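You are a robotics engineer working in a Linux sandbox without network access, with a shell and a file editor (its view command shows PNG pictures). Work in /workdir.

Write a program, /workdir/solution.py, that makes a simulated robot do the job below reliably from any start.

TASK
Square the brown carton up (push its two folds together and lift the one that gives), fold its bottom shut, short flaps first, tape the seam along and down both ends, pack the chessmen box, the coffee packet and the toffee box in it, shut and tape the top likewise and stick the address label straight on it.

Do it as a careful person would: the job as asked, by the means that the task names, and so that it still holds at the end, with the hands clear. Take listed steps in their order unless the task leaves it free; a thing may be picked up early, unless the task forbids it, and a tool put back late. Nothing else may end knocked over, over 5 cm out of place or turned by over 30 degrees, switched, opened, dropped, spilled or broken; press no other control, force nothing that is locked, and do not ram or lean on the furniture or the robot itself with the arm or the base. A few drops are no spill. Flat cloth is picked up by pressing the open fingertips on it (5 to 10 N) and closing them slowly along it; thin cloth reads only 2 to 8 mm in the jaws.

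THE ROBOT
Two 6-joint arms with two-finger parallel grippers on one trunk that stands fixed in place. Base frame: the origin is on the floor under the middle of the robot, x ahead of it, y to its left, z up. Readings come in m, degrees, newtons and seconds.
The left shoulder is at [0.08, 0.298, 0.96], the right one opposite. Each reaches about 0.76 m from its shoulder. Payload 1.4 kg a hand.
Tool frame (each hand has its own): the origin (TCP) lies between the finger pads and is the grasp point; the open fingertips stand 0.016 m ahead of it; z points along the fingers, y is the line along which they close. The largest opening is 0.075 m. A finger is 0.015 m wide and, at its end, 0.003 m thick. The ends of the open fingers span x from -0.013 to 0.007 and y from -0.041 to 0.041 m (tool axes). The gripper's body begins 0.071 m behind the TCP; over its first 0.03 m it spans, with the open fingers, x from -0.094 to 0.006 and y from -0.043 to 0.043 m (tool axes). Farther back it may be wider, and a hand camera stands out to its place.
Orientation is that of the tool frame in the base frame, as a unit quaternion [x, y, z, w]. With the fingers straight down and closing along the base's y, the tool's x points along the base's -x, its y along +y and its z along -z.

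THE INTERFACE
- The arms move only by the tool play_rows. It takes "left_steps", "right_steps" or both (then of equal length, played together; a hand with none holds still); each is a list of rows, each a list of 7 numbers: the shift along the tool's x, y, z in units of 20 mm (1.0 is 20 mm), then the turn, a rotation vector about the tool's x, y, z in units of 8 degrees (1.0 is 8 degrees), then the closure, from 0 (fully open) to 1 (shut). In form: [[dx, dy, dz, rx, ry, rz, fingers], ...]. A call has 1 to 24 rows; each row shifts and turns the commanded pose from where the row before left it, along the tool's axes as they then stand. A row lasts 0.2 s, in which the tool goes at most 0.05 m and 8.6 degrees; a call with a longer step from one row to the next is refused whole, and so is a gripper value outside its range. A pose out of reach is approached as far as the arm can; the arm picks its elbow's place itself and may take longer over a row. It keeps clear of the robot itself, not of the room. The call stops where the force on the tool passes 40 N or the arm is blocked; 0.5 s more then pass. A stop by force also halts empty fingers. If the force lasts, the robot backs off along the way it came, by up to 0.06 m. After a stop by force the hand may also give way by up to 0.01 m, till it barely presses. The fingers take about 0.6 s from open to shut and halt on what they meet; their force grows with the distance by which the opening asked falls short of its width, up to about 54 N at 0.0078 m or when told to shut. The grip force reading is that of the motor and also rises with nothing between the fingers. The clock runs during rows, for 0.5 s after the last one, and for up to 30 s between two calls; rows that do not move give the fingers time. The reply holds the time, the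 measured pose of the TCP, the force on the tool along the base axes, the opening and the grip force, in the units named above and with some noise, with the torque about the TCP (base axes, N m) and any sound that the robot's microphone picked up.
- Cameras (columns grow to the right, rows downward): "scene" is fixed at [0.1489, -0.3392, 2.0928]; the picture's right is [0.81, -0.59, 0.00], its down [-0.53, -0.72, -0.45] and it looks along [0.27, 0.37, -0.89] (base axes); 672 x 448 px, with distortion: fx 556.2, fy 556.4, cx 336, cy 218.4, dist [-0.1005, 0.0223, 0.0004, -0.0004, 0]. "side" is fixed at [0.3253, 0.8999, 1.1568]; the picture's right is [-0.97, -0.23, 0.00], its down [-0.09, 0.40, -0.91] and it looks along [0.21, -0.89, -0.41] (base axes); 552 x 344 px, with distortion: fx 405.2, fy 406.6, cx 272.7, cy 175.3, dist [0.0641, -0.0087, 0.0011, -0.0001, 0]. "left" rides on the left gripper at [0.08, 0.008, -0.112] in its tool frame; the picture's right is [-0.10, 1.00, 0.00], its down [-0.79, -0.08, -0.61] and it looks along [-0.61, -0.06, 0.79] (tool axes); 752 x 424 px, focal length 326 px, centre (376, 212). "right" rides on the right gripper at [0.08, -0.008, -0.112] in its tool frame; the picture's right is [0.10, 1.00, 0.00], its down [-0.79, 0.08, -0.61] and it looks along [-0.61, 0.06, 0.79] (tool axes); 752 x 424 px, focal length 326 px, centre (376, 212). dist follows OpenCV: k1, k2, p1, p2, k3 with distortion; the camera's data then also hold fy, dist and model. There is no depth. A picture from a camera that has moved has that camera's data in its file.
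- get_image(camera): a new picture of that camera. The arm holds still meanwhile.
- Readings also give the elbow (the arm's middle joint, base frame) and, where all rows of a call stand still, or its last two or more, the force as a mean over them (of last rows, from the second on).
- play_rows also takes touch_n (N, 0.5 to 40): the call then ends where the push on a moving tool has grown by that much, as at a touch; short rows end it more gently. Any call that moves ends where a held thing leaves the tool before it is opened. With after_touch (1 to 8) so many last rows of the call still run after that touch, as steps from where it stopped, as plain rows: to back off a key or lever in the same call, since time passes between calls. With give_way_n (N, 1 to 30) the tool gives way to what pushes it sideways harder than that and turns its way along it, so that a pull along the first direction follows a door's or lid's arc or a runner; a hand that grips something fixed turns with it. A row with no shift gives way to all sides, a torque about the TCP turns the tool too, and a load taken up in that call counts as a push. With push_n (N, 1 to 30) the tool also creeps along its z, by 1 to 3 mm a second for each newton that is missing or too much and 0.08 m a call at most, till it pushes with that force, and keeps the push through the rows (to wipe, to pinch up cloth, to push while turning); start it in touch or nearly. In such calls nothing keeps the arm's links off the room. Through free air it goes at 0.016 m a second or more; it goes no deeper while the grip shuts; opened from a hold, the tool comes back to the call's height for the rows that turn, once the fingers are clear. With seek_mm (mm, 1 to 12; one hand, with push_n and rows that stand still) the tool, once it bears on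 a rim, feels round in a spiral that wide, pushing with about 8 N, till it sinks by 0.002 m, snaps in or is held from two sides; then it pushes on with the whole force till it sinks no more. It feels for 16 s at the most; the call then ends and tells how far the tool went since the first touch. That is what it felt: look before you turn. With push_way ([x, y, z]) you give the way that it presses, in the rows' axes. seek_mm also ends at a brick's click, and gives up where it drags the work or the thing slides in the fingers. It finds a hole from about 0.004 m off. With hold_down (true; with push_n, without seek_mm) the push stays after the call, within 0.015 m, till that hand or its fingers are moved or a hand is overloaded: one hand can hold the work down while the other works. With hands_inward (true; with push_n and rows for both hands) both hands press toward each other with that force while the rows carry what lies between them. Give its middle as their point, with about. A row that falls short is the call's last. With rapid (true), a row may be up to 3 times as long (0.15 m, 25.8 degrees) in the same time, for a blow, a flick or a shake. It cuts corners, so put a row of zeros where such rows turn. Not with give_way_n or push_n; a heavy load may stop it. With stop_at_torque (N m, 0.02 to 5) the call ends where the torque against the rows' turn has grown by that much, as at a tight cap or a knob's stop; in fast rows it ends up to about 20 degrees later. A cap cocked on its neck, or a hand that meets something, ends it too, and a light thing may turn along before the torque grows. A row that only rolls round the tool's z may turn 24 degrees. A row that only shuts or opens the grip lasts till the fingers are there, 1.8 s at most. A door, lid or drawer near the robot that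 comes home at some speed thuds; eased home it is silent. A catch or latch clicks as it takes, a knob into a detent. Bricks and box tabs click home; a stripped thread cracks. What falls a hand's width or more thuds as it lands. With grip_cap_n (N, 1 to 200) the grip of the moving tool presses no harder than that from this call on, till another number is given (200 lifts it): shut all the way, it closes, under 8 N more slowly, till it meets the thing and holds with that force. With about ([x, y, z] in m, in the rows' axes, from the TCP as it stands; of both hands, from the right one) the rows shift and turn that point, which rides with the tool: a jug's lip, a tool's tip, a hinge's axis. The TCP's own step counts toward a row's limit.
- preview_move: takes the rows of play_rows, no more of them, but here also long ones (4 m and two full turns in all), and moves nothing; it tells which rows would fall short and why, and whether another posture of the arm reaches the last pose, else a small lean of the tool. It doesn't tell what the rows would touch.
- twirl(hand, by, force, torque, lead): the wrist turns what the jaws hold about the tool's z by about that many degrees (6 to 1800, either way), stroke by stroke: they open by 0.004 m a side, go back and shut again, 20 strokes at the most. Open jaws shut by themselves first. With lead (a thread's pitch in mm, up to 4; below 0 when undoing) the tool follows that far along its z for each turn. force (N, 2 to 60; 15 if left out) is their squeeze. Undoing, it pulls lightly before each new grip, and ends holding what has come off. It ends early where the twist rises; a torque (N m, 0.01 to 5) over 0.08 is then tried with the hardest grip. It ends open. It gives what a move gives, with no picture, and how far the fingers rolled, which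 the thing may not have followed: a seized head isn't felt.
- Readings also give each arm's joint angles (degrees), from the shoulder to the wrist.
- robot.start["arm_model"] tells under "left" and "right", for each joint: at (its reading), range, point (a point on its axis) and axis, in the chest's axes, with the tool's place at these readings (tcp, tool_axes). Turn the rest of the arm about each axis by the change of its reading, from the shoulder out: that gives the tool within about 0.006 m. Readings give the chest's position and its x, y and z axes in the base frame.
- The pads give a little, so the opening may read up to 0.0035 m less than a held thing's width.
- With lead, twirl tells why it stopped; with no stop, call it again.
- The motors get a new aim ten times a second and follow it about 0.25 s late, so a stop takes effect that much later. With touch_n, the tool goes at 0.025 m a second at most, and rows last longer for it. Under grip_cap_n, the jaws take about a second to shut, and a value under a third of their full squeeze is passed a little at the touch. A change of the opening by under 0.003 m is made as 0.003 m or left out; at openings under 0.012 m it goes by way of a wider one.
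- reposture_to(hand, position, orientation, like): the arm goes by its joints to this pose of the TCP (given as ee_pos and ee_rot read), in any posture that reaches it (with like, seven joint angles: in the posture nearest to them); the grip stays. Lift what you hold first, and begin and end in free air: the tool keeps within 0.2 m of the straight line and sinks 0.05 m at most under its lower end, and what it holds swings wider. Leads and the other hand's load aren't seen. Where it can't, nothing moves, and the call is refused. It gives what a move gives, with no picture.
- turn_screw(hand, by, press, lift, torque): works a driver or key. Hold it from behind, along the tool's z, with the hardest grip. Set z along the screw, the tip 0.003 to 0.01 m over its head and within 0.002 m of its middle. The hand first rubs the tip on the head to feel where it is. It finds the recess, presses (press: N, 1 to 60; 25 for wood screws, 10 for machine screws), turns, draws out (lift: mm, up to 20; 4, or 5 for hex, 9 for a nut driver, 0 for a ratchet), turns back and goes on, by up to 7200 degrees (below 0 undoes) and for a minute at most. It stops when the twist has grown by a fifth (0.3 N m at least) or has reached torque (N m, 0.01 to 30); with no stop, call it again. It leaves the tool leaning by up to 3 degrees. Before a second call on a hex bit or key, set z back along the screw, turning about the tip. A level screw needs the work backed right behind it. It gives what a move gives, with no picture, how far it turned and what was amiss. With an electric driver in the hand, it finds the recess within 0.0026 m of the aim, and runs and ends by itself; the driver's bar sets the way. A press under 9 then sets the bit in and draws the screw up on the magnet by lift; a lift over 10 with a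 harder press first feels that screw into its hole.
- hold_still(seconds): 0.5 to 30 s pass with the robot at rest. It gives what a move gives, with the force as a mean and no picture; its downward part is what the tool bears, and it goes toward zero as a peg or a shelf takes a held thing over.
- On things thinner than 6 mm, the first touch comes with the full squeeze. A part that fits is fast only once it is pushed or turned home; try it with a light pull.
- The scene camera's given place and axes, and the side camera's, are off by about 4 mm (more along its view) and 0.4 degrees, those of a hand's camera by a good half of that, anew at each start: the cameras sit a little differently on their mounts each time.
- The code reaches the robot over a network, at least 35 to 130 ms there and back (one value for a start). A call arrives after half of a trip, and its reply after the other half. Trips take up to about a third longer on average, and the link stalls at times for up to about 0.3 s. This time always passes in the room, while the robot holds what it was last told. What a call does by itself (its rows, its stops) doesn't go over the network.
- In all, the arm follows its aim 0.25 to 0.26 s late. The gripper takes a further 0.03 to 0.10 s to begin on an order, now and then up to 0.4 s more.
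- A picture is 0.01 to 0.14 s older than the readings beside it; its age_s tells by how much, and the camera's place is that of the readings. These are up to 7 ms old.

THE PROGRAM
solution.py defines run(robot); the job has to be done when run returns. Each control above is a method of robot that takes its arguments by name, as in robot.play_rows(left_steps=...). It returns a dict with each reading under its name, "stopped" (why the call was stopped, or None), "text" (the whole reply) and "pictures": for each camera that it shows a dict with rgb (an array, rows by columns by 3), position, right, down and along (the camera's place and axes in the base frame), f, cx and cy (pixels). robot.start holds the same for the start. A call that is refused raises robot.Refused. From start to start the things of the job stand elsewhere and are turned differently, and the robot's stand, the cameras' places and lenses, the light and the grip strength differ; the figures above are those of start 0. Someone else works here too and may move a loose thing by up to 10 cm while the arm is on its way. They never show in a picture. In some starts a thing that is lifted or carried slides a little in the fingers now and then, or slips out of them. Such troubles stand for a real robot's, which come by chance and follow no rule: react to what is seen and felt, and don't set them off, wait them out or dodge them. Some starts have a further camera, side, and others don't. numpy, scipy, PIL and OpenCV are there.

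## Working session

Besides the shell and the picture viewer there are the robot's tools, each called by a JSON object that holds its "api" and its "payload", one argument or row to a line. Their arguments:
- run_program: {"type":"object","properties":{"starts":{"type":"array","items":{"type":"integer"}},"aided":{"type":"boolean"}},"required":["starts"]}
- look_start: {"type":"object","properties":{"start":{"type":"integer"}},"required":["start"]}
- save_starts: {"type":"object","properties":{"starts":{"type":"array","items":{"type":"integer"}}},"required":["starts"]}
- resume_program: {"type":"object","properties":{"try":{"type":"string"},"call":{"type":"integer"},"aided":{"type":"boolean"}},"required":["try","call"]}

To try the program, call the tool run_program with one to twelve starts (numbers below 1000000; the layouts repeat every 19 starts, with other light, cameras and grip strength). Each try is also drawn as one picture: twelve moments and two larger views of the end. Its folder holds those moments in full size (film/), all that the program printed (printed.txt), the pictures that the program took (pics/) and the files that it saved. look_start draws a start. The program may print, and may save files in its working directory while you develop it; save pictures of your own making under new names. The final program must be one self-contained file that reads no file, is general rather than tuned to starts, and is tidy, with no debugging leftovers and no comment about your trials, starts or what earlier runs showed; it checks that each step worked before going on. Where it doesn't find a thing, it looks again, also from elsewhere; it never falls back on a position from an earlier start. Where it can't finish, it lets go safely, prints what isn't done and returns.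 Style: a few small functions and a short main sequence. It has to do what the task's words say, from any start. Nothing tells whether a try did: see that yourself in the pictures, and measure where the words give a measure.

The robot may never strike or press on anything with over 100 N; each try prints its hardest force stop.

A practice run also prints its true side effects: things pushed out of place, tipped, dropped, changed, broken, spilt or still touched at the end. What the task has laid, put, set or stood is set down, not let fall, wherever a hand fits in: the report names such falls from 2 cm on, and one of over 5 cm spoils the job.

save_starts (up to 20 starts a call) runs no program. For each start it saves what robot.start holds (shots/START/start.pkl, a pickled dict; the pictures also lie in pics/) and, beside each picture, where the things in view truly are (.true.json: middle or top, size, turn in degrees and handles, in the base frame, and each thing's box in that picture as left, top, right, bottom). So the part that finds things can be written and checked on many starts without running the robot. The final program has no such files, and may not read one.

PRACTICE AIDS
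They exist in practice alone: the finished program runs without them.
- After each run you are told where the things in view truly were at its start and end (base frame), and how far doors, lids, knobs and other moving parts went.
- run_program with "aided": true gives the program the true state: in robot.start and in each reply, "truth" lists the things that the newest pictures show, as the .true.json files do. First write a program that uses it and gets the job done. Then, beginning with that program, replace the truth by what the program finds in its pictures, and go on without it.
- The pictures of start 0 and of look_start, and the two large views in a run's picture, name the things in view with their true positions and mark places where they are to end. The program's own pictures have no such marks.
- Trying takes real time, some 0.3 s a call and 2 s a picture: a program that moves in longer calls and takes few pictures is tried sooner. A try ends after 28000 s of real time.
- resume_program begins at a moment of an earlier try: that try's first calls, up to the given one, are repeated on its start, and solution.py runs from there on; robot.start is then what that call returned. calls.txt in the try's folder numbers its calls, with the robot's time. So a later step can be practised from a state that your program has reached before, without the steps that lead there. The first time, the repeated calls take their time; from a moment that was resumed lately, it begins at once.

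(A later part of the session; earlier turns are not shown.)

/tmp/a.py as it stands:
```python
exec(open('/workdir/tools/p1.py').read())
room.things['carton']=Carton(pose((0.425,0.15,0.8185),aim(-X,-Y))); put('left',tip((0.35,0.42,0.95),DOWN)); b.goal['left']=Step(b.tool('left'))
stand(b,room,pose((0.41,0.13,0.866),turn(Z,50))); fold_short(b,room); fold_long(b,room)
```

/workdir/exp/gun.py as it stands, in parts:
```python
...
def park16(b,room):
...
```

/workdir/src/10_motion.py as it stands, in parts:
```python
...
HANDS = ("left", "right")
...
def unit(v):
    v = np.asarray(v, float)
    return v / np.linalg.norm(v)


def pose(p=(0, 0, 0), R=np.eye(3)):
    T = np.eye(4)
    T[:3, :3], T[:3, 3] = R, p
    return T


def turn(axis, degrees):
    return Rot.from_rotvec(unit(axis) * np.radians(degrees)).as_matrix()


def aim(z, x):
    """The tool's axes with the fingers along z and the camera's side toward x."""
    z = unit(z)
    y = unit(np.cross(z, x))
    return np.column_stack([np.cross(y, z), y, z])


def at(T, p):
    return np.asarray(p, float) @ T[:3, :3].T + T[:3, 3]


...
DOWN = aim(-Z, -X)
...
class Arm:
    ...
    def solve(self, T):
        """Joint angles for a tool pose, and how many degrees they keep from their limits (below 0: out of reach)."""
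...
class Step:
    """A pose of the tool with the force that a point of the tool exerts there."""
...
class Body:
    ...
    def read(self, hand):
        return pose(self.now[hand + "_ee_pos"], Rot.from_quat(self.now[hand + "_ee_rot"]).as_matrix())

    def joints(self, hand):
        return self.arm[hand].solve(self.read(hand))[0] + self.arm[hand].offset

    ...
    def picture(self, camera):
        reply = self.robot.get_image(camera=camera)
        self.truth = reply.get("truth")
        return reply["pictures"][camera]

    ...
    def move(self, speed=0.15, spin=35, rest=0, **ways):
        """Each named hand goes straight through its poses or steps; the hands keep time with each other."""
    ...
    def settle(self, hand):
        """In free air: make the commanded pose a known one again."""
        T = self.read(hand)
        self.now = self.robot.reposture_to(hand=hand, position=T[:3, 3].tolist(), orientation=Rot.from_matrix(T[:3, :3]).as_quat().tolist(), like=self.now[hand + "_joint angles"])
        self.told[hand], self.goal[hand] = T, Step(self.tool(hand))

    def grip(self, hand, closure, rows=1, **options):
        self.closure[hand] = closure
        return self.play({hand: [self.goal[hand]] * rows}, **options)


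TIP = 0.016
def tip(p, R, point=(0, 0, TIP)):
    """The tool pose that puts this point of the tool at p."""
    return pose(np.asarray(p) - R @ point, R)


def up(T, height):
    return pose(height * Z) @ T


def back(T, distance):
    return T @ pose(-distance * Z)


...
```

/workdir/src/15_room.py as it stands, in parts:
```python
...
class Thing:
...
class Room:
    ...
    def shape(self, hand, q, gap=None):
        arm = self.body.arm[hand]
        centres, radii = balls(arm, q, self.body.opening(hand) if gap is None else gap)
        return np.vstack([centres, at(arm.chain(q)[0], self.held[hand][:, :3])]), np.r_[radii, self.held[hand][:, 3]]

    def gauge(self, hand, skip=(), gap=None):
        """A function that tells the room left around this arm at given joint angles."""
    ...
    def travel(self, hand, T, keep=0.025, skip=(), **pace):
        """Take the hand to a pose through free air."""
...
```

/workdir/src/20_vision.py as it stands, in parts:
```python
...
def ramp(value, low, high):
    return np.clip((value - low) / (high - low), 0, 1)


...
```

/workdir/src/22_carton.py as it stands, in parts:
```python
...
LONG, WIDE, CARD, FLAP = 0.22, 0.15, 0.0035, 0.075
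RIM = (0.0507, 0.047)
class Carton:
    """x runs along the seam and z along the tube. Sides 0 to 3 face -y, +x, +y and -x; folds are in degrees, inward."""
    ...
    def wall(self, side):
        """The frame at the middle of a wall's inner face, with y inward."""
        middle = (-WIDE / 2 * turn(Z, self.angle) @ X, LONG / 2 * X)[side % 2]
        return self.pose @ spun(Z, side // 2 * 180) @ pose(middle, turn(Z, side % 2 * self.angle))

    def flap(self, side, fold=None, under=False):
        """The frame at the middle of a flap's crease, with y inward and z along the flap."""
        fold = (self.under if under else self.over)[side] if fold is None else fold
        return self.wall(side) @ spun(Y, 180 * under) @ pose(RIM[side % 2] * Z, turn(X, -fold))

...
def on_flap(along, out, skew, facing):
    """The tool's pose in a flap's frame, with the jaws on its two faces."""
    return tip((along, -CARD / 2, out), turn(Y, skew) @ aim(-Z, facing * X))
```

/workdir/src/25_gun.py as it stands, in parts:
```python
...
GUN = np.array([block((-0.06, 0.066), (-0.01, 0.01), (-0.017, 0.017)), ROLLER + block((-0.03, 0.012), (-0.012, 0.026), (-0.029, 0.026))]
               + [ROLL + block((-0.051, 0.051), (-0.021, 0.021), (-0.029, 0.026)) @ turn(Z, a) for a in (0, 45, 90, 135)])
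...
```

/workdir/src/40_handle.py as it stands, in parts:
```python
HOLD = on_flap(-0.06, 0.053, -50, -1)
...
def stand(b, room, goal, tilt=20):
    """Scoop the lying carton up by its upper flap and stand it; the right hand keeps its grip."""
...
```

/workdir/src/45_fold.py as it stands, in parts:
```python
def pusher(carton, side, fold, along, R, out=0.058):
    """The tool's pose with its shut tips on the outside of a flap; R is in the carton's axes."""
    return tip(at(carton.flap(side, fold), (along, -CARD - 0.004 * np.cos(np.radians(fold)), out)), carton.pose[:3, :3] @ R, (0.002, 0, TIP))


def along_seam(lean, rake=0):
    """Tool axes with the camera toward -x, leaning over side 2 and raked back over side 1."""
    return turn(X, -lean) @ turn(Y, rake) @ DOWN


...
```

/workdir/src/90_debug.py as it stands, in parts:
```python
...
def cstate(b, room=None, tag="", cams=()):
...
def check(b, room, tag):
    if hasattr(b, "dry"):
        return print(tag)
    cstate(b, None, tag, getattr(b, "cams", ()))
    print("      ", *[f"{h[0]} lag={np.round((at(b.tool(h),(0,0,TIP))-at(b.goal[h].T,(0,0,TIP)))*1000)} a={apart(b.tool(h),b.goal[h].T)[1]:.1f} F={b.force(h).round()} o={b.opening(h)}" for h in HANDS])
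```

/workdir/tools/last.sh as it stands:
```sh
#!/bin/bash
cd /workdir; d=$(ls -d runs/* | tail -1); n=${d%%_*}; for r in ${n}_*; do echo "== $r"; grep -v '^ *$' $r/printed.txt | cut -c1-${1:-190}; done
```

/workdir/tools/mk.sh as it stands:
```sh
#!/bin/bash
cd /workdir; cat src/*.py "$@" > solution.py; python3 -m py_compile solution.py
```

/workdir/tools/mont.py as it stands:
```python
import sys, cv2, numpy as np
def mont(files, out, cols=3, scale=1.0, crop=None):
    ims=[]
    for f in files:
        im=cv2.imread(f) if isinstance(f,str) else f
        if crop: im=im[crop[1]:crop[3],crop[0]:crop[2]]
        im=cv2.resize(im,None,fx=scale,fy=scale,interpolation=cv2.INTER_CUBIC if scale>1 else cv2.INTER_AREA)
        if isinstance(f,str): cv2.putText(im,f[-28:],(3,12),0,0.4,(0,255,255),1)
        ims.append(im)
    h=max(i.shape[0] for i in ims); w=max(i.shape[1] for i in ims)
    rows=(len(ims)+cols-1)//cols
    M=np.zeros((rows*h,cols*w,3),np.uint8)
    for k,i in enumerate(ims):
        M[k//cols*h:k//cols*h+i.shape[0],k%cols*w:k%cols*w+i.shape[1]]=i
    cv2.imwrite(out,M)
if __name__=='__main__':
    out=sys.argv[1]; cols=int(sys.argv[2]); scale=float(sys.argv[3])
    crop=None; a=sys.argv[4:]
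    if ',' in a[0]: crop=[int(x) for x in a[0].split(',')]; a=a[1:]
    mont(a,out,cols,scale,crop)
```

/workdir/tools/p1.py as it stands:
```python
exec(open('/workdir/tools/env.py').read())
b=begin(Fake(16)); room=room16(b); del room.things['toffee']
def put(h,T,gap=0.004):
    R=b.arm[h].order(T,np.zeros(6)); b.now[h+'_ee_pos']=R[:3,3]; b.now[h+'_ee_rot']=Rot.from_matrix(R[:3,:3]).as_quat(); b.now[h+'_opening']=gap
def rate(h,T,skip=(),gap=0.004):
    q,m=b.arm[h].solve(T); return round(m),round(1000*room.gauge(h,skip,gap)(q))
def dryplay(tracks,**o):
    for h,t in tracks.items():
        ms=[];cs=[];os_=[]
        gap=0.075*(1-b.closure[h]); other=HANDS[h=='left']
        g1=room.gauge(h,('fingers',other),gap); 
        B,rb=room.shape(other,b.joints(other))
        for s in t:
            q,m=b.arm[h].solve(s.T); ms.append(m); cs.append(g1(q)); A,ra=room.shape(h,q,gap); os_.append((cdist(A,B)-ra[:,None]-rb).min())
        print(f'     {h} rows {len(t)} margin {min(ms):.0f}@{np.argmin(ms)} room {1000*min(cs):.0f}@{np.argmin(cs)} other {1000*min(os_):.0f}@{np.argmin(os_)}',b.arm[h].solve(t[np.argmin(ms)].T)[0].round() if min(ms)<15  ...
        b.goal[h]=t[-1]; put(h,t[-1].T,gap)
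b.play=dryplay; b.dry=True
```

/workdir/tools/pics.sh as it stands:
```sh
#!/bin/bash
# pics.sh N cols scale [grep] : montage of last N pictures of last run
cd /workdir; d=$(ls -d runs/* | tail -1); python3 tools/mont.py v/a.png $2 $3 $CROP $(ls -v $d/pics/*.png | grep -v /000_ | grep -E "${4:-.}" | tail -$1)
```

```bash
cd /workdir; cat > /tmp/b.py <<'E'
exec(open('/workdir/tools/p1.py').read())
for h in HANDS: b.arm[h].offset[:]=0
room.things={k:room.things[k] for k in ('table',)}
def r3(h,T,gap=0.0):
    q,m=b.arm[h].solve(T); o=HANDS[h=='left']; A,ra=room.shape(h,q,gap); B,rb=room.shape(o,b.joints(o))
    return m,1000*room.gauge(h,('fingers',o),gap)(q),1000*(cdist(A,B)-ra[:,None]-rb).min()
sc=lambda r:min(r[0],r[1],r[2]-25)
for cx,cy in ((0.39,0.15),(0.45,0.2)):
  for psi in (40,55,70):
    c=room.things['carton']=Carton(pose((cx,cy,0.866),turn(Z,psi)),over=(0,125,0,140))
    out=[]
    for skew in (50,70):
      put('right',c.flap(0,35)@on_flap(-0.07,0.053,-skew,-1))
      best=max(((sc(r),np.round(r),lean,rake,yaw,al) for lean in (5,15,25,35) for rake in (28,) for yaw in (-30,-15,0,15,30) for al in (-0.03,-0.015,0,0.015) for r in [r3('left',pusher(c,3,115,al,turn(Z,yaw)@along_seam(lean,rake),0.063))]),key=lambda a:a[0])
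      out.append((skew,*best[1:]))
    print(cx,cy,psi,*out)
E
python3 /tmp/b.py
```

```text
0.39 0.15 40 (50, array([11.,  2., 41.]), 25, 28, -30, -0.03) (70, array([16.,  5., 35.]), 15, 28, -15, -0.015)
0.39 0.15 55 (50, array([45., -3., 34.]), 35, 28, -15, 0) (70, array([36.,  5., 46.]), 25, 28, -15, 0)
0.39 0.15 70 (50, array([48., -3., 34.]), 35, 28, -15, 0) (70, array([51.,  5., 46.]), 25, 28, -15, 0)
0.45 0.2 40 (50, array([13., -3., 34.]), 35, 28, -15, 0) (70, array([ 6.,  5., 39.]), 25, 28, -15, 0.015)
0.45 0.2 55 (50, array([10.,  2., 41.]), 25, 28, -30, -0.03) (70, array([22.,  5., 46.]), 25, 28, -15, 0)
0.45 0.2 70 (50, array([46., -3., 27.]), 35, 28, -15, 0.015) (70, array([38.,  5., 46.]), 25, 28, -15, 0)
```

```bash
cd /workdir; cat > src/45_fold.py <<'E'


def pusher(carton, side, fold, along, R, out=0.058, finger=0.0):
    """The tool's pose with a fingertip on the outside of a flap; R is in the carton's axes."""
    return tip(at(carton.flap(side, fold), (along, -CARD - 0.003, out)), carton.pose[:3, :3] @ R, (0.002, finger, TIP - 0.002))


def leaning(azimuth, lean, tilt=0):
    """Tool axes with the fingers pointing down and toward an azimuth, the camera behind and below them."""
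    return turn(Z, azimuth) @ turn(Y, -lean) @ turn(X, tilt) @ DOWN


def fold_short(b, room, deep=160, wait=10):
    """The left hand creases the far short flap well in, then folds the near one and holds it."""
    c = room.things["carton"]
    b.closure["left"] = 1
    way = [pusher(c, 1, a, np.interp(a, (30, 80), (-0.05, -0.005)), leaning(0, np.interp(a, (0, 90, 160), (0, 15, 25)), np.interp(a, (30, 90), (-28, -8)))) for a in np.linspace(-20, deep, 19)]
    room.travel("left", way[0], keep=0.02)
    c.over[1] = 180
    b.move(left=way, speed=0.07)
    check(b, room, "flap 1")
    b.wait(wait)
    b.move(left=[way[-3], way[-6], back(way[-7], 0.1)], speed=0.1)
    c.over[1] = 90
    way = [pusher(c, 3, a, -0.015, leaning(-90, np.interp(a, (30, 90), (42, 35)), np.interp(a, (30, 90), (0, -20)))) for a in range(-20, 101, 10)]
    room.travel("left", up(way[0], 0.03), keep=0.02)
    c.over[3] = 100
    b.move(left=way, speed=0.07)
    check(b, room, "flap 3")


def holder(carton, along, aside=0):
    """The right hand's pose with a fingertip on each shut flap."""
    return tip(at(carton.pose, (along, aside, RIM[0] + CARD)), carton.pose[:3, :3] @ leaning(45, 52), (0.007, 0, TIP))


def fold_long(b, room):
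    c = room.things["carton"]
    c.over[0] = 35
    b.move(right=[c.flap(0, a) @ HOLD for a in range(5, 36, 5)], spin=20)
    check(b, room, "rolled")
    b.move(left=back(b.goal["left"].T, 0.12))
    way = [pusher(c, 2, a, -0.05, leaning(-90, 45)) for a in range(-20, 91, 10)]
    room.travel("left", way[0], keep=0.02)
    c.over[2] = 90
    b.move(left=way + [Step(way[-1], -12 * Z)], speed=0.07)
    check(b, room, "flap 2")
    b.grip("right", 0.6, 2)
    b.move(right=[c.flap(0, 25) @ HOLD, back(c.flap(0, 25) @ HOLD, 0.07)], speed=0.08)
    c.over[0] = 18
    check(b, room, "let go")
    way = [pusher(c, 0, a, -0.07, leaning(45, 52), finger=0.0315) for a in range(0, 91, 10)]
    b.closure["right"] = 0.2
    room.travel("right", way[0], keep=0.02)
    c.over[0] = 90
    b.move(right=way + [up(holder(c, -0.05), 0.008), Step(holder(c, -0.05), -16 * Z)], speed=0.07)
    check(b, room, "flap 0")
    b.move(left=up(b.goal["left"].T, 0.07))
    check(b, room, "held")
E
python3 - <<'E'
s=open('/workdir/src/10_motion.py').read()
s=s.replace('''    def grip(self''','''    def wait(self, seconds):
        self.now = self.robot.hold_still(seconds=seconds)

    def grip(self''')
open('/workdir/src/10_motion.py','w').write(s)
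E
echo "b.wait=lambda s:0" >> tools/p1.py
sed -i 's/^HOLD = .*/HOLD = on_flap(-0.07, 0.055, -58, -1)/; s/tilt=20/tilt=24/' src/40_handle.py; python3 /tmp/a.py;  sed 's/0.41,0.13,0.866/0.45,0.2,0.866/' /tmp/a.py | python3 | tail -n +8
```

```text
     right rows 23 margin 9@22 room 73@17 other 337@20 [ 62.  11. 166. -75.  91. -69.]
     right rows 6 margin 12@0 room 20@5 other 322@5 [ 61.  14. 164. -75.  91. -69.]
     right rows 2 margin 15@0 room 13@0 other 329@0 [ 61.  25. 150. -72.  91. -69.]
     right rows 10 margin 16@0 room 9@1 other 299@9 
     right rows 4 margin 40@0 room 72@0 other 301@0 
     right rows 17 margin 42@0 room 89@0 other 283@6 
     right rows 3 margin 62@2 room 108@2 other 336@0 
     left rows 8 margin 15@0 room 27@7 other 126@7 [-17.  20.  84.  73.  88. -10.]
     left rows 19 margin 31@11 room 10@18 other 55@11 
flap 1
     left rows 9 margin 13@8 room 18@2 other 35@7 [ 22.  17.  76.  74. 103.  69.]
     left rows 14 margin 16@0 room 46@13 other 21@8 
     left rows 15 margin 55@7 room -5@14 other 21@2 
flap 3
     right rows 14 margin 54@13 room 10@10 other 17@11 
rolled
     left rows 4 margin 28@3 room -3@0 other 28@0 
     left rows 7 margin 28@0 room 49@6 other 100@0 
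     left rows 15 margin 48@0 room 38@11 other 83@11 
flap 2
     right rows 2 margin 54@0 room 20@0 other 82@0 
     right rows 7 margin 50@6 room 13@1 other 83@0 
let go
     right rows 18 margin 4@12 room 49@17 other 104@14 [ 31.  37.  30.  75.  44. -51.]
     right rows 18 margin 35@0 room 33@9 other 47@12 
flap 0
     left rows 6 margin 53@0 room 50@0 other 51@0 
held
     left rows 14 margin 13@0 room 27@13 other 126@13 [-20.  20.  83.  74.  87. -14.]
     left rows 19 margin 19@0 room 10@18 other 55@11 
flap 1
     left rows 9 margin 14@8 room 18@2 other 35@7 [ 10.  21.  71.  73. 100.  57.]
     left rows 16 margin 3@1 room 46@15 other 24@10 [ 10.  24.  56.  84. 100.  57.]
     left rows 15 margin 45@13 room -5@14 other 21@2 
flap 3
     right rows 14 margin 61@13 room 10@10 other 17@11 
rolled
     left rows 4 margin 17@3 room -3@0 other 28@0 
     left rows 7 margin 21@0 room 49@6 other 103@0 
     left rows 15 margin 49@0 room 38@11 other 83@11 
flap 2
     right rows 2 margin 61@0 room 20@0 other 82@0 
     right rows 7 margin 65@0 room 13@1 other 83@0 
let go
     right rows 17 margin -2@16 room 45@16 other 125@16 [ 32.  64.  14.  71.  46. -50.]
     right rows 18 margin -12@0 room 33@9 other 47@12 [ 32.  64.  14.  71.  46. -50.]
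flap 0
     left rows 6 margin 50@5 room 50@0 other 51@0 
held
```

```bash
cd /workdir; cat > src/35_square.py <<'E'


def square(b, room, shift=0.04):
    """Push the flat carton's folds together, lift the right one and bend the tube past square so that it stays."""
    flat = room.things["carton"]
    F = flat.wall(0) @ pose((-LONG / 2, -CARD, 0), aim(Y, -Z))

    def left(y, z=0.0, force=(0, 0, 0)):
        return Step(F @ tip((0, y, z), turn(X, -30) @ DOWN, (0, -0.003, TIP)), F[:3, :3] @ force)

    def right(y, z, force=(0, 0, 0)):
        return Step(F @ tip((0, y, z), turn(X, 30) @ DOWN, (0, -0.0375, TIP)), F[:3, :3] @ force, (0, -0.0375, TIP))

    def folds(angle, force):
        a, y = np.radians(angle), -shift * ramp(angle, 20, 90)
        across = np.array([0, LONG + WIDE * np.cos(a), -WIDE * np.sin(a)])
        return left(y + 0.002, 0.01 * ramp(angle, 8, 30), -force * unit(across)), right(y - across[1], -across[2] - 0.003, force * unit(across))

    b.closure.update(left=1, right=0)
    span = LONG + WIDE
    room.travel("left", left(0.012, 0.02).T)
    room.travel("right", right(-span - 0.012, 0.025).T)
    b.move(left=[left(0.012, 0.002), left(0.002, 0.002), left(0.002, 0, -3 * Z)], right=[right(-span - 0.012, 0.002), right(-span, 0.002)], speed=0.04)
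    b.move(left=left(0.002, 0, (0, -8, -3)), right=right(-span, 0.002, 8 * Y))
    check(b, room, "pushed")
    for part in (((6, 8), (7, 17)), ((12, 12), (16, 9), (20, 8), (30, 6)), [(a, 4) for a in range(40, 101, 10)]):
        steps = [folds(*step) for step in part]
        b.move(left=[s[0] for s in steps], right=[s[1] for s in steps], speed=0.07)
        check(b, room, part[-1])

    def over(angle, force):
        a = np.radians(angle)
        return right(-shift - LONG - WIDE * np.cos(a) - 0.026, WIDE * np.sin(a) - 0.028, force)

    b.move(right=over(106, (0, 2, -9)), speed=0.06)
    check(b, room, "on top")
    b.move(left=[left(0.02 - shift, 0.04), left(0.15 - shift, 0.15)])
    b.move(right=[over(a, -8 * Z) for a in range(110, 136, 5)], speed=0.08)
    check(b, room, "over")
    b.wait(20)
    b.move(right=[over(a, -2 * Z) for a in range(135, 84, -5)] + [right(-shift - LONG - 0.06, 0.17)], speed=0.08)
    room.things["carton"] = Carton(F @ pose((0, -shift - LONG / 2, WIDE / 2 + CARD), aim(-X, -Y)))
    check(b, room, "square")
E
cat > exp/e12.py <<'E'
def test(b,room):
    cstate(b,room,'',('scene','side'))
    park16(b,room)
    square(b,room); cstate(b,room,'',('side',))
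    stand(b,room,pose((0.41,0.13,0.8657),turn(Z,50))); check(b,room,'stood'); b.cams=('side',)
    fold_short(b,room); fold_long(b,room)
E
sed -i 's/pusher(c, 3, a, -0.015, leaning(-90, np.interp(a, (30, 90), (42, 35))/pusher(c, 3, a, -0.025, leaning(-90, np.interp(a, (30, 90), (45, 27))/' src/45_fold.py;  python3 /tmp/a.py | grep -A6 'flap 1'; tools/mk.sh exp/gun.py exp/e12.py
```

```text
flap 1
     left rows 9 margin 13@8 room 18@2 other 35@7 [ 22.  17.  76.  74. 103.  69.]
     left rows 14 margin 16@0 room 44@13 other 30@8 
     left rows 15 margin 44@13 room 0@14 other 36@2 
flap 3
     right rows 14 margin 54@13 room 10@10 other 17@13 
rolled
```

{"api": "run_program", "payload": {
  "starts": [16],
  "aided": true
}}

```text
start 16: the program ran to its end; ended at 134 s after 54 calls; force stops 0; side effects: parcel back bottom is still touched; picture: runs/036_start16/film.png
truly, at the start (base frame, m): brown carton middle [0.425, 0.19, 0.742], turned -90.0 degrees; chessmen box middle [0.528, -0.234, 0.761], turned 90.0 degrees; brown carton inside top [0.38, 0.19, 0.818], turned -90.0 degrees; coffee packet middle [0.655, -0.317, 0.76], turned -19.0 degrees; toffee box middle [0.601, 0.009, 0.757], turned 64.0 degrees; address label middle [0.355, -0.255, 0.815], turned -90.0 degrees; brown carton front bottom flap middle [0.336, 0.19, 0.742], turned to 0.0 degrees (shut 90.0, open 0.0); brown carton back bottom flap middle [0.336, 0.04, 0.751], turned to 0.0 degrees (shut 90.0, open 0.0); brown carton left bottom flap middle [0.34, 0.225, 0.748], turned to 0.0 degrees (shut 90.0, open 0.0); brown carton right bottom flap middle [0.34, 0.005, 0.744], turned to -0.0 degrees (shut 90.0, open 0.0); brown carton back wall middle [0.425,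 0.04, 0.751], turned to 178.0 degrees (shut 90.0, open 0.0); brown carton left wall middle [0.425, 0.225, 0.748], turned to 2.0 degrees (shut 90.0, open 0.0); brown carton right wall middle [0.425, 0.005, 0.744], turned to 2.0 degrees (shut 90.0, open 0.0); brown carton front top flap middle [0.514, 0.19, 0.742], turned to 0.0 degrees (shut 90.0, open 0.0); brown carton back top flap middle [0.514, 0.04, 0.751], turned to 0.0 degrees (shut 90.0, open 0.0); brown carton left top flap middle [0.51, 0.225, 0.748], turned to 0.0 degrees (shut 90.0, open 0.0)
truly, at the end (base frame, m): brown carton middle [0.523, 0.183, 0.743], turned -109.0 degrees; chessmen box middle [0.528, -0.234, 0.761], turned 90.0 degrees; brown carton inside top [0.482, 0.197, 0.821], turned -109.0 degrees; coffee packet middle [0.655, -0.317, 0.76], turned -19.0 degrees; toffee box middle [0.614, 0.001, 0.757], turned 55.0 degrees; address label middle [0.355, -0.255, 0.815], turned -90.0 degrees; brown carton right bottom flap middle [0.396, 0.071, 0.812], turned to -1.4 degrees (shut 90.0, open 0.0); brown carton back bottom flap middle [0.42, 0.146, 0.879], turned to 4.3 degrees (shut 90.0, open 0.0); brown carton right wall middle [0.477, 0.044, 0.811], turned to 63.0 degrees (shut 90.0, open 0.0); brown carton back wall middle [0.504, 0.117, 0.88], turned to 117.0 degrees (shut 90.0, open 0.0); brown carton right top flap middle [0.557, 0.017, 0.809], turned to 0.7 degrees (shut 90.0, open 0.0); brown carton left bottom flap middle [0.468, 0.277, 0.811], turned to 11.6 degrees (shut 90.0, open 0.0); brown carton back top flap middle [0.588, 0.088, 0.877], turned to 1.3 degrees (shut 90.0, open 0.0); brown carton front bottom flap middle [0.439, 0.212, 0.743], turned to -3.1 degrees (shut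 90.0, open 0.0); brown carton left wall middle [0.55, 0.256, 0.813], turned to 63.0 degrees (shut 90.0, open 0.0); brown carton left top flap middle [0.63, 0.229, 0.811], turned to -1.1 degrees (shut 90.0, open 0.0)
truly, parts that move: brown carton front bottom flap turns from 90 (shut) to 0 (open) degrees: 0 at the start, -6.2 to 0.5 on the way, -3.1 at the end; brown carton back bottom flap turns from 90 (shut) to 0 (open) degrees: 0 at the start, -8.9 to 4.3 on the way, 4.3 at the end; brown carton left bottom flap turns from 90 (shut) to 0 (open) degrees: 0 at the start, 0 to 35.8 on the way, 11.6 at the end; brown carton right bottom flap turns from 90 (shut) to 0 (open) degrees: -0 at the start, -5.5 to -0 on the way, -1.4 at the end; brown carton back wall turns from 90 (shut) to 0 (open) degrees: 178 at the start, 45 to 178 on the way, 117 at the end; brown carton left wall turns from 90 (shut) to 0 (open) degrees: 2 at the start, 2 to 135 on the way, 63 at the end; brown carton right wall turns from 90 (shut) to 0 (open) degrees: 2 at the start, 2 to 135 on the way, 63 at the end; brown carton front top flap turns from 90 (shut) to 0 (open) degrees: 0 at the start, -1.3 to 4.3 on the way, 2.4 at the end
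```

```bash
cd /workdir; tools/last.sh 170
```

```text
== runs/036_start16
 #2 c=[0.425 0.115 0.746] yaw=-90 z=[-1.  0. -0.] a=2 un=[0. 0. 0. 0.] ov=[ 0. -0.  0.  0.]
[48, 31, 28, 28]
grip #5 l tip=[0.4542 0.413  0.7496] lag=[-0.2  0.1 -0.4] a=0.3 F=[-1.   0.7  1. ] o=0.022 m=48
carry #6 l tip=[0.3591 0.5988 0.789 ] lag=[-3.7  1.7 -1. ] a=1.3 F=[-0.1  0.1 -3. ] o=0.022 m=32
   gun {'centre': [0.415, 0.583, 0.806], 'yaw': -34.0, 'tilt': 1, 'foot_top_z': [0.775, 0.837], 'handles': [[0.328, 0.621, 0.807]]}
   gun {'centre': [0.417, 0.582, 0.769], 'yaw': -35.0, 'tilt': 0, 'foot_top_z': [0.74, 0.798], 'handles': [[0.33, 0.621, 0.769]]}
pushed #15 c=[0.426 0.119 0.747] yaw=-90 z=[-1.   -0.01 -0.  ] a=2 un=[ 0. -0.  0.  0.] ov=[ 0. -0.  0.  0.]
       l lag=[-1. -3. -0.] a=0.7 F=[-0.  7.  4.] o=0.0 r lag=[3. 7. 4.] a=1.7 F=[ -8. -12.   2.] o=0.0749
(7, 17) #16 c=[0.424 0.119 0.754] yaw=-89 z=[-1.   -0.01  0.  ] a=7 un=[-0. -0.  0.  0.] ov=[ 0. -0.  0.  0.]
       l lag=[-4. -7.  2.] a=1.6 F=[ 2. 17. -0.] o=0.0 r lag=[ 3. 10.  5.] a=2.3 F=[ -1. -16.  -2.] o=0.0749
(30, 6) #17 c=[0.424 0.121 0.782] yaw=-90 z=[-1.   -0.01 -0.02] a=12 un=[-0. -0.  0.  0.] ov=[ 0. -0.  0.  0.]
       l lag=[-1.  1. -1.] a=0.5 F=[ 6. 10. -5.] o=0.0 r lag=[ 2. -1. -2.] a=0.9 F=[ 1. -8. -1.] o=0.0749
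(100, 4) #18 c=[0.423 0.159 0.824] yaw=-91 z=[-1.    0.01 -0.  ] a=106 un=[-0. -0.  0.  4.] ov=[ 0. -0.  0.  0.]
       l lag=[-1. -1.  1.] a=0.6 F=[-0.  4. -2.] o=0.0 r lag=[1. 1. 2.] a=0.4 F=[ -8. -10.  -0.] o=0.0749
on top #19 c=[0.42  0.127 0.808] yaw=-92 z=[-1.    0.04 -0.  ] a=135 un=[-0. -0. -0.  3.] ov=[ 0. -0.  0.  0.]
       l lag=[-2. -7.  4.] a=2.4 F=[ 1.  1. -2.] o=0.0 r lag=[ 1.  7. -2.] a=1.5 F=[3. 4. 8.] o=0.0745
over #21 c=[0.419 0.175 0.797] yaw=-93 z=[-1.    0.06 -0.  ] a=135 un=[ 0. -0. -0.  1.] ov=[ 0. -0.  0.  0.]
       l lag=[ 7.  4. -2.] a=2.0 F=[-3. -1.  1.] o=0.0 r lag=[ -3. -12.   9.] a=2.5 F=[ -0. -12.  28.] o=0.0745
square #23 c=[0.416 0.133 0.819] yaw=-93 z=[-1.    0.05 -0.  ] a=92 un=[ 0. -0. -0.  1.] ov=[ 0.  0.  0. -0.]
       l lag=[ 7.  4. -3.] a=2.0 F=[-2. -0.  1.] o=0.0 r lag=[ 1.  1. -1.] a=0.3 F=[ 2.  2. -0.] o=0.0749
 #24 c=[0.416 0.133 0.819] yaw=-93 z=[-1.    0.05 -0.  ] a=92 un=[ 0. -0. -0.  1.] ov=[ 0.  0.  0. -0.]
stood #32 c=[0.408 0.129 0.868] yaw=50 z=[0.   0.01 1.  ] a=90 un=[-0.  1.  0. -0.] ov=[ 0. -0.  0.  0.]
       l lag=[ 7.  4. -3.] a=1.9 F=[-0. -1.  0.] o=0.0 r lag=[ 0. -1.  1.] a=0.5 F=[0. 1. 2.] o=0.0025
flap 1 #35 c=[0.401 0.123 0.866] yaw=50 z=[ 0. -0.  1.] a=96 un=[ 0.  1.  0. -0.] ov=[-2. 36.  0.  0.]
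       l lag=[41. 13. 27.] a=11.2 F=[ 4.  7. 19.] o=0.0 r lag=[-2. -3. -2.] a=1.8 F=[-2. -5.  0.] o=0.0029
flap 3 #40 c=[0.481 0.15  0.867] yaw=48 z=[-0.01 -0.    1.  ] a=34 un=[ 2.  1. -1. -0.] ov=[-0.  9. -6. -6.]
       l lag=[ 1. -7.  9.] a=2.7 F=[-3.  2. 10.] o=0.0 r lag=[ 1. -5. -2.] a=1.8 F=[ 0. -2.  2.] o=0.0025
rolled #42 c=[0.512 0.141 0.869] yaw=51 z=[-0.48  0.34  0.81] a=31 un=[ 1.  1.  1. -0.] ov=[-1.  8. -6. -5.]
       l lag=[-4.  0.  2.] a=0.8 F=[-1.  1.  3.] o=0.0 r lag=[3. 1. 6.] a=1.6 F=[ 0. -0.  3.] o=0.0025
flap 2 #46 c=[0.501 0.151 0.866] yaw=53 z=[-0.58  0.38  0.72] a=40 un=[ 1.  1.  4. -0.] ov=[-9.  9. -5. -2.]
       l lag=[-27.  10. -24.] a=7.4 F=[ 6. -1.  2.] o=0.0 r lag=[0. 9. 9.] a=2.9 F=[-2. -1.  2.] o=0.0025
let go #49 c=[0.5   0.145 0.845] yaw=-99 z=[-0.94  0.15  0.32] a=65 un=[ 2. -0.  1. -1.] ov=[-3. -2. -1. 12.]
       l lag=[-35.  13. -29.] a=9.5 F=[1. 0. 1.] o=0.0 r lag=[2. 1. 1.] a=0.2 F=[2. 5. 0.] o=0.0295
flap 0 #52 c=[0.513 0.15  0.812] yaw=-109 z=[-0.95  0.33  0.02] a=63 un=[ 2.  1.  1. -1.] ov=[-3. -1.  4. 12.]
       l lag=[-37.  15. -31.] a=10.5 F=[-1.  1. -1.] o=0.0 r lag=[-16. -34. -40.] a=11.9 F=[-4. -2.  2.] o=0.0594
held #54 c=[0.513 0.15  0.812] yaw=-109 z=[-0.95  0.33  0.02] a=63 un=[ 2.  1.  1. -1.] ov=[-3. -1.  4. 12.]
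       l lag=[ 1.  1. -1.] a=0.3 F=[-4.  1. -2.] o=0.0 r lag=[-16. -34. -40.] a=11.9 F=[-1. -2.  4.] o=0.0594
```

```bash
cd /workdir; cat > exp/e13.py <<'E'
FIRST=32
def resume16(b,room):
    b.settle('left'); room.things['gun']=Thing(pose((0.33,0.62,0.769),turn(Z,-35)),GUN)
def told(b,run,n):
    r=TOLD
    for h in HANDS: b.told[h]=np.array(r[h])
def test(b,room):
    resume16(b,room)
    c=room.things['carton']=Carton(pose((0.41,0.13,0.8657),turn(Z,50)))
    b.closure["left"] = 1
    A=np.linspace(-20, 160, 19)
    way = [pusher(c, 1, a, np.interp(a, (30, 80), (-0.05, -0.005)), leaning(0, np.interp(a, (0, 90, 160), (0, 15, 25)), np.interp(a, (30, 90), (-28, -8)))) for a in A]
    room.travel("left", way[0], keep=0.02)
    for a,T in list(zip(A,way))[:11]:
        b.move(left=T,speed=0.07); check(b,room,a)
        if a in(0,40,80): b.picture('side'); b.picture('left')
E
tools/mk.sh exp/e13.py
```

```text
(no output)
```

{"api": "resume_program", "payload": {
  "try": "036_start16",
  "call": 32,
  "aided": true
}}

```text
start 16: the program ran to its end; ended at 95 s after 19 calls; force stops 0; side effects: parcel left bottom is still touched; parcel back bottom is still touched; picture: runs/037_start16/film.png
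truly, at the start (base frame, m): brown carton middle [0.425, 0.19, 0.742], turned -90.0 degrees; chessmen box middle [0.528, -0.234, 0.761], turned 90.0 degrees; brown carton inside top [0.38, 0.19, 0.818], turned -90.0 degrees; coffee packet middle [0.655, -0.317, 0.76], turned -19.0 degrees; toffee box middle [0.601, 0.009, 0.757], turned 64.0 degrees; address label middle [0.355, -0.255, 0.815], turned -90.0 degrees; brown carton front bottom flap middle [0.336, 0.19, 0.742], turned to 0.0 degrees (shut 90.0, open 0.0); brown carton back bottom flap middle [0.336, 0.04, 0.751], turned to 0.0 degrees (shut 90.0, open 0.0); brown carton left bottom flap middle [0.34, 0.225, 0.748], turned to 0.0 degrees (shut 90.0, open 0.0); brown carton right bottom flap middle [0.34, 0.005, 0.744], turned to -0.0 degrees (shut 90.0, open 0.0); brown carton back wall middle [0.425, 0.04, 0.751], turned to 178.0 degrees (shut 90.0, open 0.0); brown carton left wall middle [0.425, 0.225, 0.748], turned to 2.0 degrees (shut 90.0, open 0.0); brown carton right wall middle [0.425, 0.005, 0.744], turned to 2.0 degrees (shut 90.0, open 0.0); brown carton front top flap middle [0.514, 0.19, 0.742], turned to 0.0 degrees (shut 90.0, open 0.0); brown carton back top flap middle [0.514, 0.04, 0.751], turned to 0.0 degrees (shut 90.0, open 0.0); brown carton left top flap middle [0.51, 0.225, 0.748], turned to 0.0 degrees (shut 90.0, open 0.0)
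truly, at the end (base frame, m): brown carton middle [0.332, 0.16, 0.868], turned -130.0 degrees; chessmen box middle [0.528, -0.234, 0.761], turned 90.0 degrees; brown carton inside top [0.391, 0.111, 0.912], turned -130.0 degrees; coffee packet middle [0.655, -0.317, 0.76], turned -19.0 degrees; toffee box middle [0.601, 0.009, 0.757], turned 64.0 degrees; address label middle [0.355, -0.255, 0.815], turned -90.0 degrees; brown carton left bottom flap middle [0.462, 0.195, 0.949], turned to 22.5 degrees (shut 90.0, open 0.0); brown carton back bottom flap middle [0.465, 0.081, 0.956], turned to -1.2 degrees (shut 90.0, open 0.0); brown carton right bottom flap middle [0.327, 0.035, 0.954], turned to 0.0 degrees (shut 90.0, open 0.0); brown carton left wall middle [0.469, 0.207, 0.866], turned to 99.0 degrees (shut 90.0, open 0.0); brown carton back wall middle [0.464, 0.081, 0.868], turned to 81.0 degrees (shut 90.0, open 0.0); brown carton right wall middle [0.327, 0.034, 0.869], turned to 99.0 degrees (shut 90.0, open 0.0); brown carton front bottom flap middle [0.333, 0.16, 0.956], turned to 0.5 degrees (shut 90.0, open 0.0); brown carton left top flap middle [0.469, 0.205, 0.781], turned to 1.0 degrees (shut 90.0, open 0.0); brown carton back top flap middle [0.464, 0.08, 0.779], turned to -1.1 degrees (shut 90.0, open 0.0); brown carton right top flap middle [0.326, 0.033, 0.784], turned to -0.0 degrees (shut 90.0, open 0.0)
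truly, parts that move: brown carton front bottom flap turns from 90 (shut) to 0 (open) degrees: 0 at the start, 0 to 0.5 on the way, 0.5 at the end; brown carton back bottom flap turns from 90 (shut) to 0 (open) degrees: 0 at the start, -1.6 to 0.4 on the way, -1.2 at the end; brown carton left bottom flap turns from 90 (shut) to 0 (open) degrees: 0 at the start, 0 to 22.5 on the way, 22.5 at the end; brown carton right bottom flap turns from 90 (shut) to 0 (open) degrees: -0 at the start, -0 to -0 on the way, 0 at the end; brown carton back wall turns from 90 (shut) to 0 (open) degrees: 178 at the start, 45 to 178 on the way, 81 at the end; brown carton left wall turns from 90 (shut) to 0 (open) degrees: 2 at the start, 2 to 135 on the way, 99 at the end; brown carton right wall turns from 90 (shut) to 0 (open) degrees: 2 at the start, 2 to 135 on the way, 99 at the end; brown carton front top flap turns from 90 (shut) to 0 (open) degrees: 0 at the start, 0 to 0.2 on the way, 0.1 at the end
```

```bash
cd /workdir; tools/last.sh 170; tools/pics.sh 6 2 0.9
```

```text
== runs/037_start16
-20.0 #35 c=[0.408 0.129 0.868] yaw=50 z=[0.   0.01 1.  ] a=90 un=[-0.  1.  0. -0.] ov=[ 0. -0.  0.  0.]
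       l lag=[-1. -1. -1.] a=0.5 F=[-1. -0. -2.] o=0.0 r lag=[-0. -0. -0.] a=0.1 F=[-0. -1.  2.] o=0.0025
-10.0 #36 c=[0.408 0.129 0.868] yaw=50 z=[0.   0.01 1.  ] a=90 un=[-0.  1.  0. -0.] ov=[ 0. -0.  0.  0.]
       l lag=[-1.  0. -1.] a=0.6 F=[-5.  1. -2.] o=0.0 r lag=[-0. -0. -0.] a=0.1 F=[ 0. -1.  2.] o=0.0025
0.0 #37 c=[0.408 0.129 0.868] yaw=50 z=[0.01 0.01 1.  ] a=90 un=[-0.  1.  0. -0.] ov=[0. 1. 0. 0.]
       l lag=[ 1.  1. -1.] a=0.3 F=[6. 1. 2.] o=0.0 r lag=[-0. -0. -0.] a=0.1 F=[-1.  1.  1.] o=0.0025
10.0 #40 c=[0.408 0.129 0.868] yaw=50 z=[0.01 0.01 1.  ] a=90 un=[-0.  1.  0. -0.] ov=[0. 6. 0. 0.]
       l lag=[ 4.  4. -0.] a=1.4 F=[7. 1. 2.] o=0.0 r lag=[-0. -0. -0.] a=0.1 F=[-1. -0.  0.] o=0.0025
20.0 #41 c=[0.404 0.124 0.868] yaw=50 z=[0.01 0.01 1.  ] a=94 un=[-0.  1.  0. -0.] ov=[ 0. 10.  0.  0.]
       l lag=[ 7.  7. -0.] a=2.1 F=[6. 2. 2.] o=0.0 r lag=[-0. -0. -0.] a=0.0 F=[-0. -1.  1.] o=0.0025
30.0 #42 c=[0.401 0.119 0.868] yaw=50 z=[0.01 0.01 1.  ] a=99 un=[-0.  1.  0. -0.] ov=[ 0. 13.  0.  0.]
       l lag=[11.  9.  1.] a=3.2 F=[7. 4. 3.] o=0.0 r lag=[-0. -0. -0.] a=0.2 F=[-1. -2.  1.] o=0.0025
40.0 #43 c=[0.4   0.119 0.868] yaw=50 z=[0.01 0.01 1.  ] a=99 un=[-0.  1.  0. -0.] ov=[ 0. 14.  0.  0.]
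       l lag=[22. 10.  6.] a=5.6 F=[6. 4. 3.] o=0.0 r lag=[-1.  0. -0.] a=0.3 F=[-2. -1.  2.] o=0.0025
50.0 #46 c=[0.399 0.12  0.868] yaw=50 z=[0.01 0.01 1.  ] a=99 un=[-1.  1.  0. -0.] ov=[-0. 16.  0.  0.]
       l lag=[30.  9. 11.] a=7.4 F=[10.  3.  6.] o=0.0 r lag=[-1.  1. -0.] a=0.4 F=[-1. -2.  1.] o=0.0025
60.0 #47 c=[0.398 0.12  0.868] yaw=51 z=[0.01 0.01 1.  ] a=99 un=[-1.  1.  0. -0.] ov=[-1. 20.  0.  0.]
       l lag=[38.  7. 17.] a=9.3 F=[ 8.  4. 10.] o=0.0 r lag=[-2.  1. -1.] a=0.9 F=[-1. -1.  0.] o=0.0025
70.0 #48 c=[0.398 0.12  0.868] yaw=50 z=[0.01 0.01 1.  ] a=99 un=[-1.  1.  0. -0.] ov=[-1. 22.  0.  0.]
       l lag=[39. 12. 15.] a=9.9 F=[7. 5. 8.] o=0.0 r lag=[-2.  1. -1.] a=1.1 F=[-2. -2.  1.] o=0.0025
80.0 #49 c=[0.398 0.12  0.868] yaw=50 z=[0.01 0.01 1.  ] a=99 un=[-1.  1.  0. -0.] ov=[-1. 22.  0.  0.]
       l lag=[47.  8. 22.] a=11.9 F=[ 7.  6. 15.] o=0.0 r lag=[-2.  1. -1.] a=1.2 F=[-2. -4.  0.] o=0.0029
```

View /workdir/v/a.png

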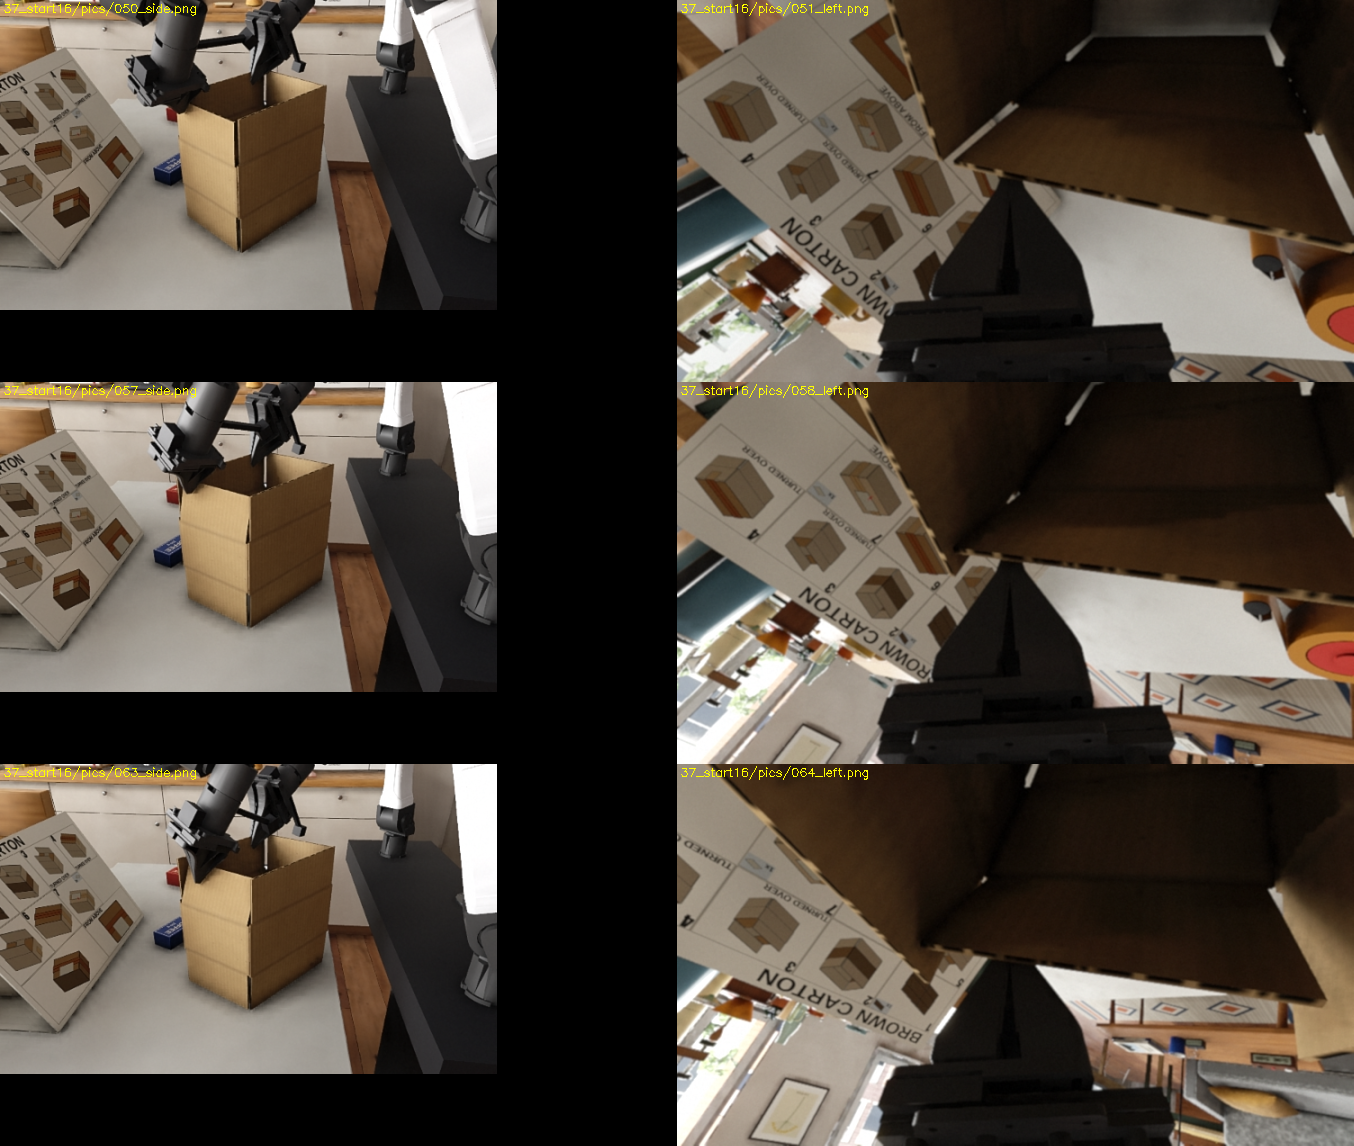

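```bash
cd /workdir
python3 - <<'E'
s=open('/workdir/src/45_fold.py').read()
a=s.index('def pusher'); e=s.index('def leaning')
s=s[:a]+'''def pusher(carton, side, fold, along, R, finger=0.0):
    """A fingertip that pushes on the outside of a flap; R is in the carton's axes."""
    flap = carton.flap(side, fold)
    T = tip(at(flap, (along, -CARD - 0.003, 0.058)), carton.pose[:3, :3] @ R, (0.002, finger, TIP - 0.002))
    return Step(T, (6, 4)[side % 2] * ramp(fold, -1, 10) * flap[:3, 1])


'''+s[e:]
a=s.index('    b.closure["left"] = 1'); e=s.index('    c.over[1] = 180')
s=s[:a]+'''    way = [c.flap(1, a) @ on_flap(-0.015, 0.053, 35, 1) for a in range(0, 51, 10)]
    b.closure["left"] = 0.3
    room.travel("left", back(way[0], 0.05), keep=0.02)
    b.move(left=way[0], speed=0.08)
    b.grip("left", 1, 3, grip_cap_n=200)
    check(b, room, "gripped")
    b.move(left=way, spin=25)
    check(b, room, "rolled")
    b.grip("left", 0.6, 2)
    b.move(left=[way[3], back(way[3], 0.05)], speed=0.1)
    b.closure["left"], c.over[1] = 1, 25
    check(b, room, "free")
    way = [pusher(c, 1, a, np.interp(a, (50, 90), (-0.04, -0.005)), leaning(0, np.interp(a, (0, 90, 160), (0, 15, 25)), np.interp(a, (30, 90), (-28, -8)))) for a in np.linspace(0, deep, 17)]
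    room.travel("left", way[0].T, keep=0.02)
'''+s[e:]
s=s.replace('back(way[-7], 0.1)','back(way[-7].T, 0.1)').replace('up(way[0], 0.03)','up(way[0].T, 0.03)').replace('"left", way[0], keep','"left", way[0].T, keep').replace('"right", way[0], keep','"right", way[0].T, keep').replace('Step(way[-1], -12','Step(way[-1].T, -12')
s=s.replace('[way[-3], way[-6], back','[way[-3].T, way[-6].T, back')
open('/workdir/src/45_fold.py','w').write(s)
s=open('/workdir/src/35_square.py').read()
a=s.index('    def over'); e=s.index('    room.things["carton"] = Carton')
s=s[:a]+'''    def over(angle, force):
        a = np.radians(angle)
        T = F @ tip((0, 0.055 - shift - LONG - WIDE * np.cos(a), WIDE * np.sin(a) + 2 * CARD), leaning(0, 20, 9), (0, 0.0375, TIP))
        return Step(T, -force * Z, (0, 0.0375, TIP))

    b.move(left=left(0.004 - shift, 0.01), right=over(98, 0), speed=0.06)
    b.move(right=over(100, 8))
    check(b, room, "on top")
    b.move(left=[left(0.02 - shift, 0.04), left(0.15 - shift, 0.15)])
    b.move(right=[over(a, 8) for a in range(105, 136, 5)], speed=0.08)
    check(b, room, "over")
    b.wait(20)
    b.move(right=[over(a, 3) for a in range(135, 89, -5)] + [up(over(90, 0).T, 0.04)], speed=0.08)
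'''+s[e:]
open('/workdir/src/35_square.py','w').write(s)
E
python3 /tmp/a.py | tail -n +8 | head -24; tools/mk.sh exp/gun.py exp/e12.py
```

```text
     left rows 10 margin 14@0 room 63@9 other 155@9 [-17.  18.  85.  74.  88. -21.]
     left rows 4 margin 37@0 room 35@3 other 145@3 
     left rows 3 margin 44@0 room 20@0 other 150@0 
gripped
     left rows 11 margin 44@0 room 15@10 other 26@10 
rolled
     left rows 2 margin 50@0 room 15@0 other 26@0 
     left rows 6 margin 54@0 room 23@0 other 45@0 
free
     left rows 23 margin 17@18 room 44@22 other 69@0 
     left rows 22 margin 31@14 room 10@21 other 54@10 
flap 1
     left rows 10 margin 13@9 room 18@0 other 35@8 [ 22.  17.  76.  74. 103.  69.]
     left rows 14 margin 16@0 room 44@13 other 30@8 
     left rows 16 margin 44@14 room 0@15 other 36@5 
flap 3
     right rows 14 margin 54@13 room 10@10 other 17@13 
rolled
     left rows 5 margin 18@4 room 2@0 other 24@0 
     left rows 11 margin 22@0 room 49@10 other 84@0 
     left rows 16 margin 48@0 room 38@13 other 83@13 
flap 2
     right rows 2 margin 54@0 room 20@0 other 82@0 
     right rows 7 margin 50@6 room 13@1 other 83@0 
```

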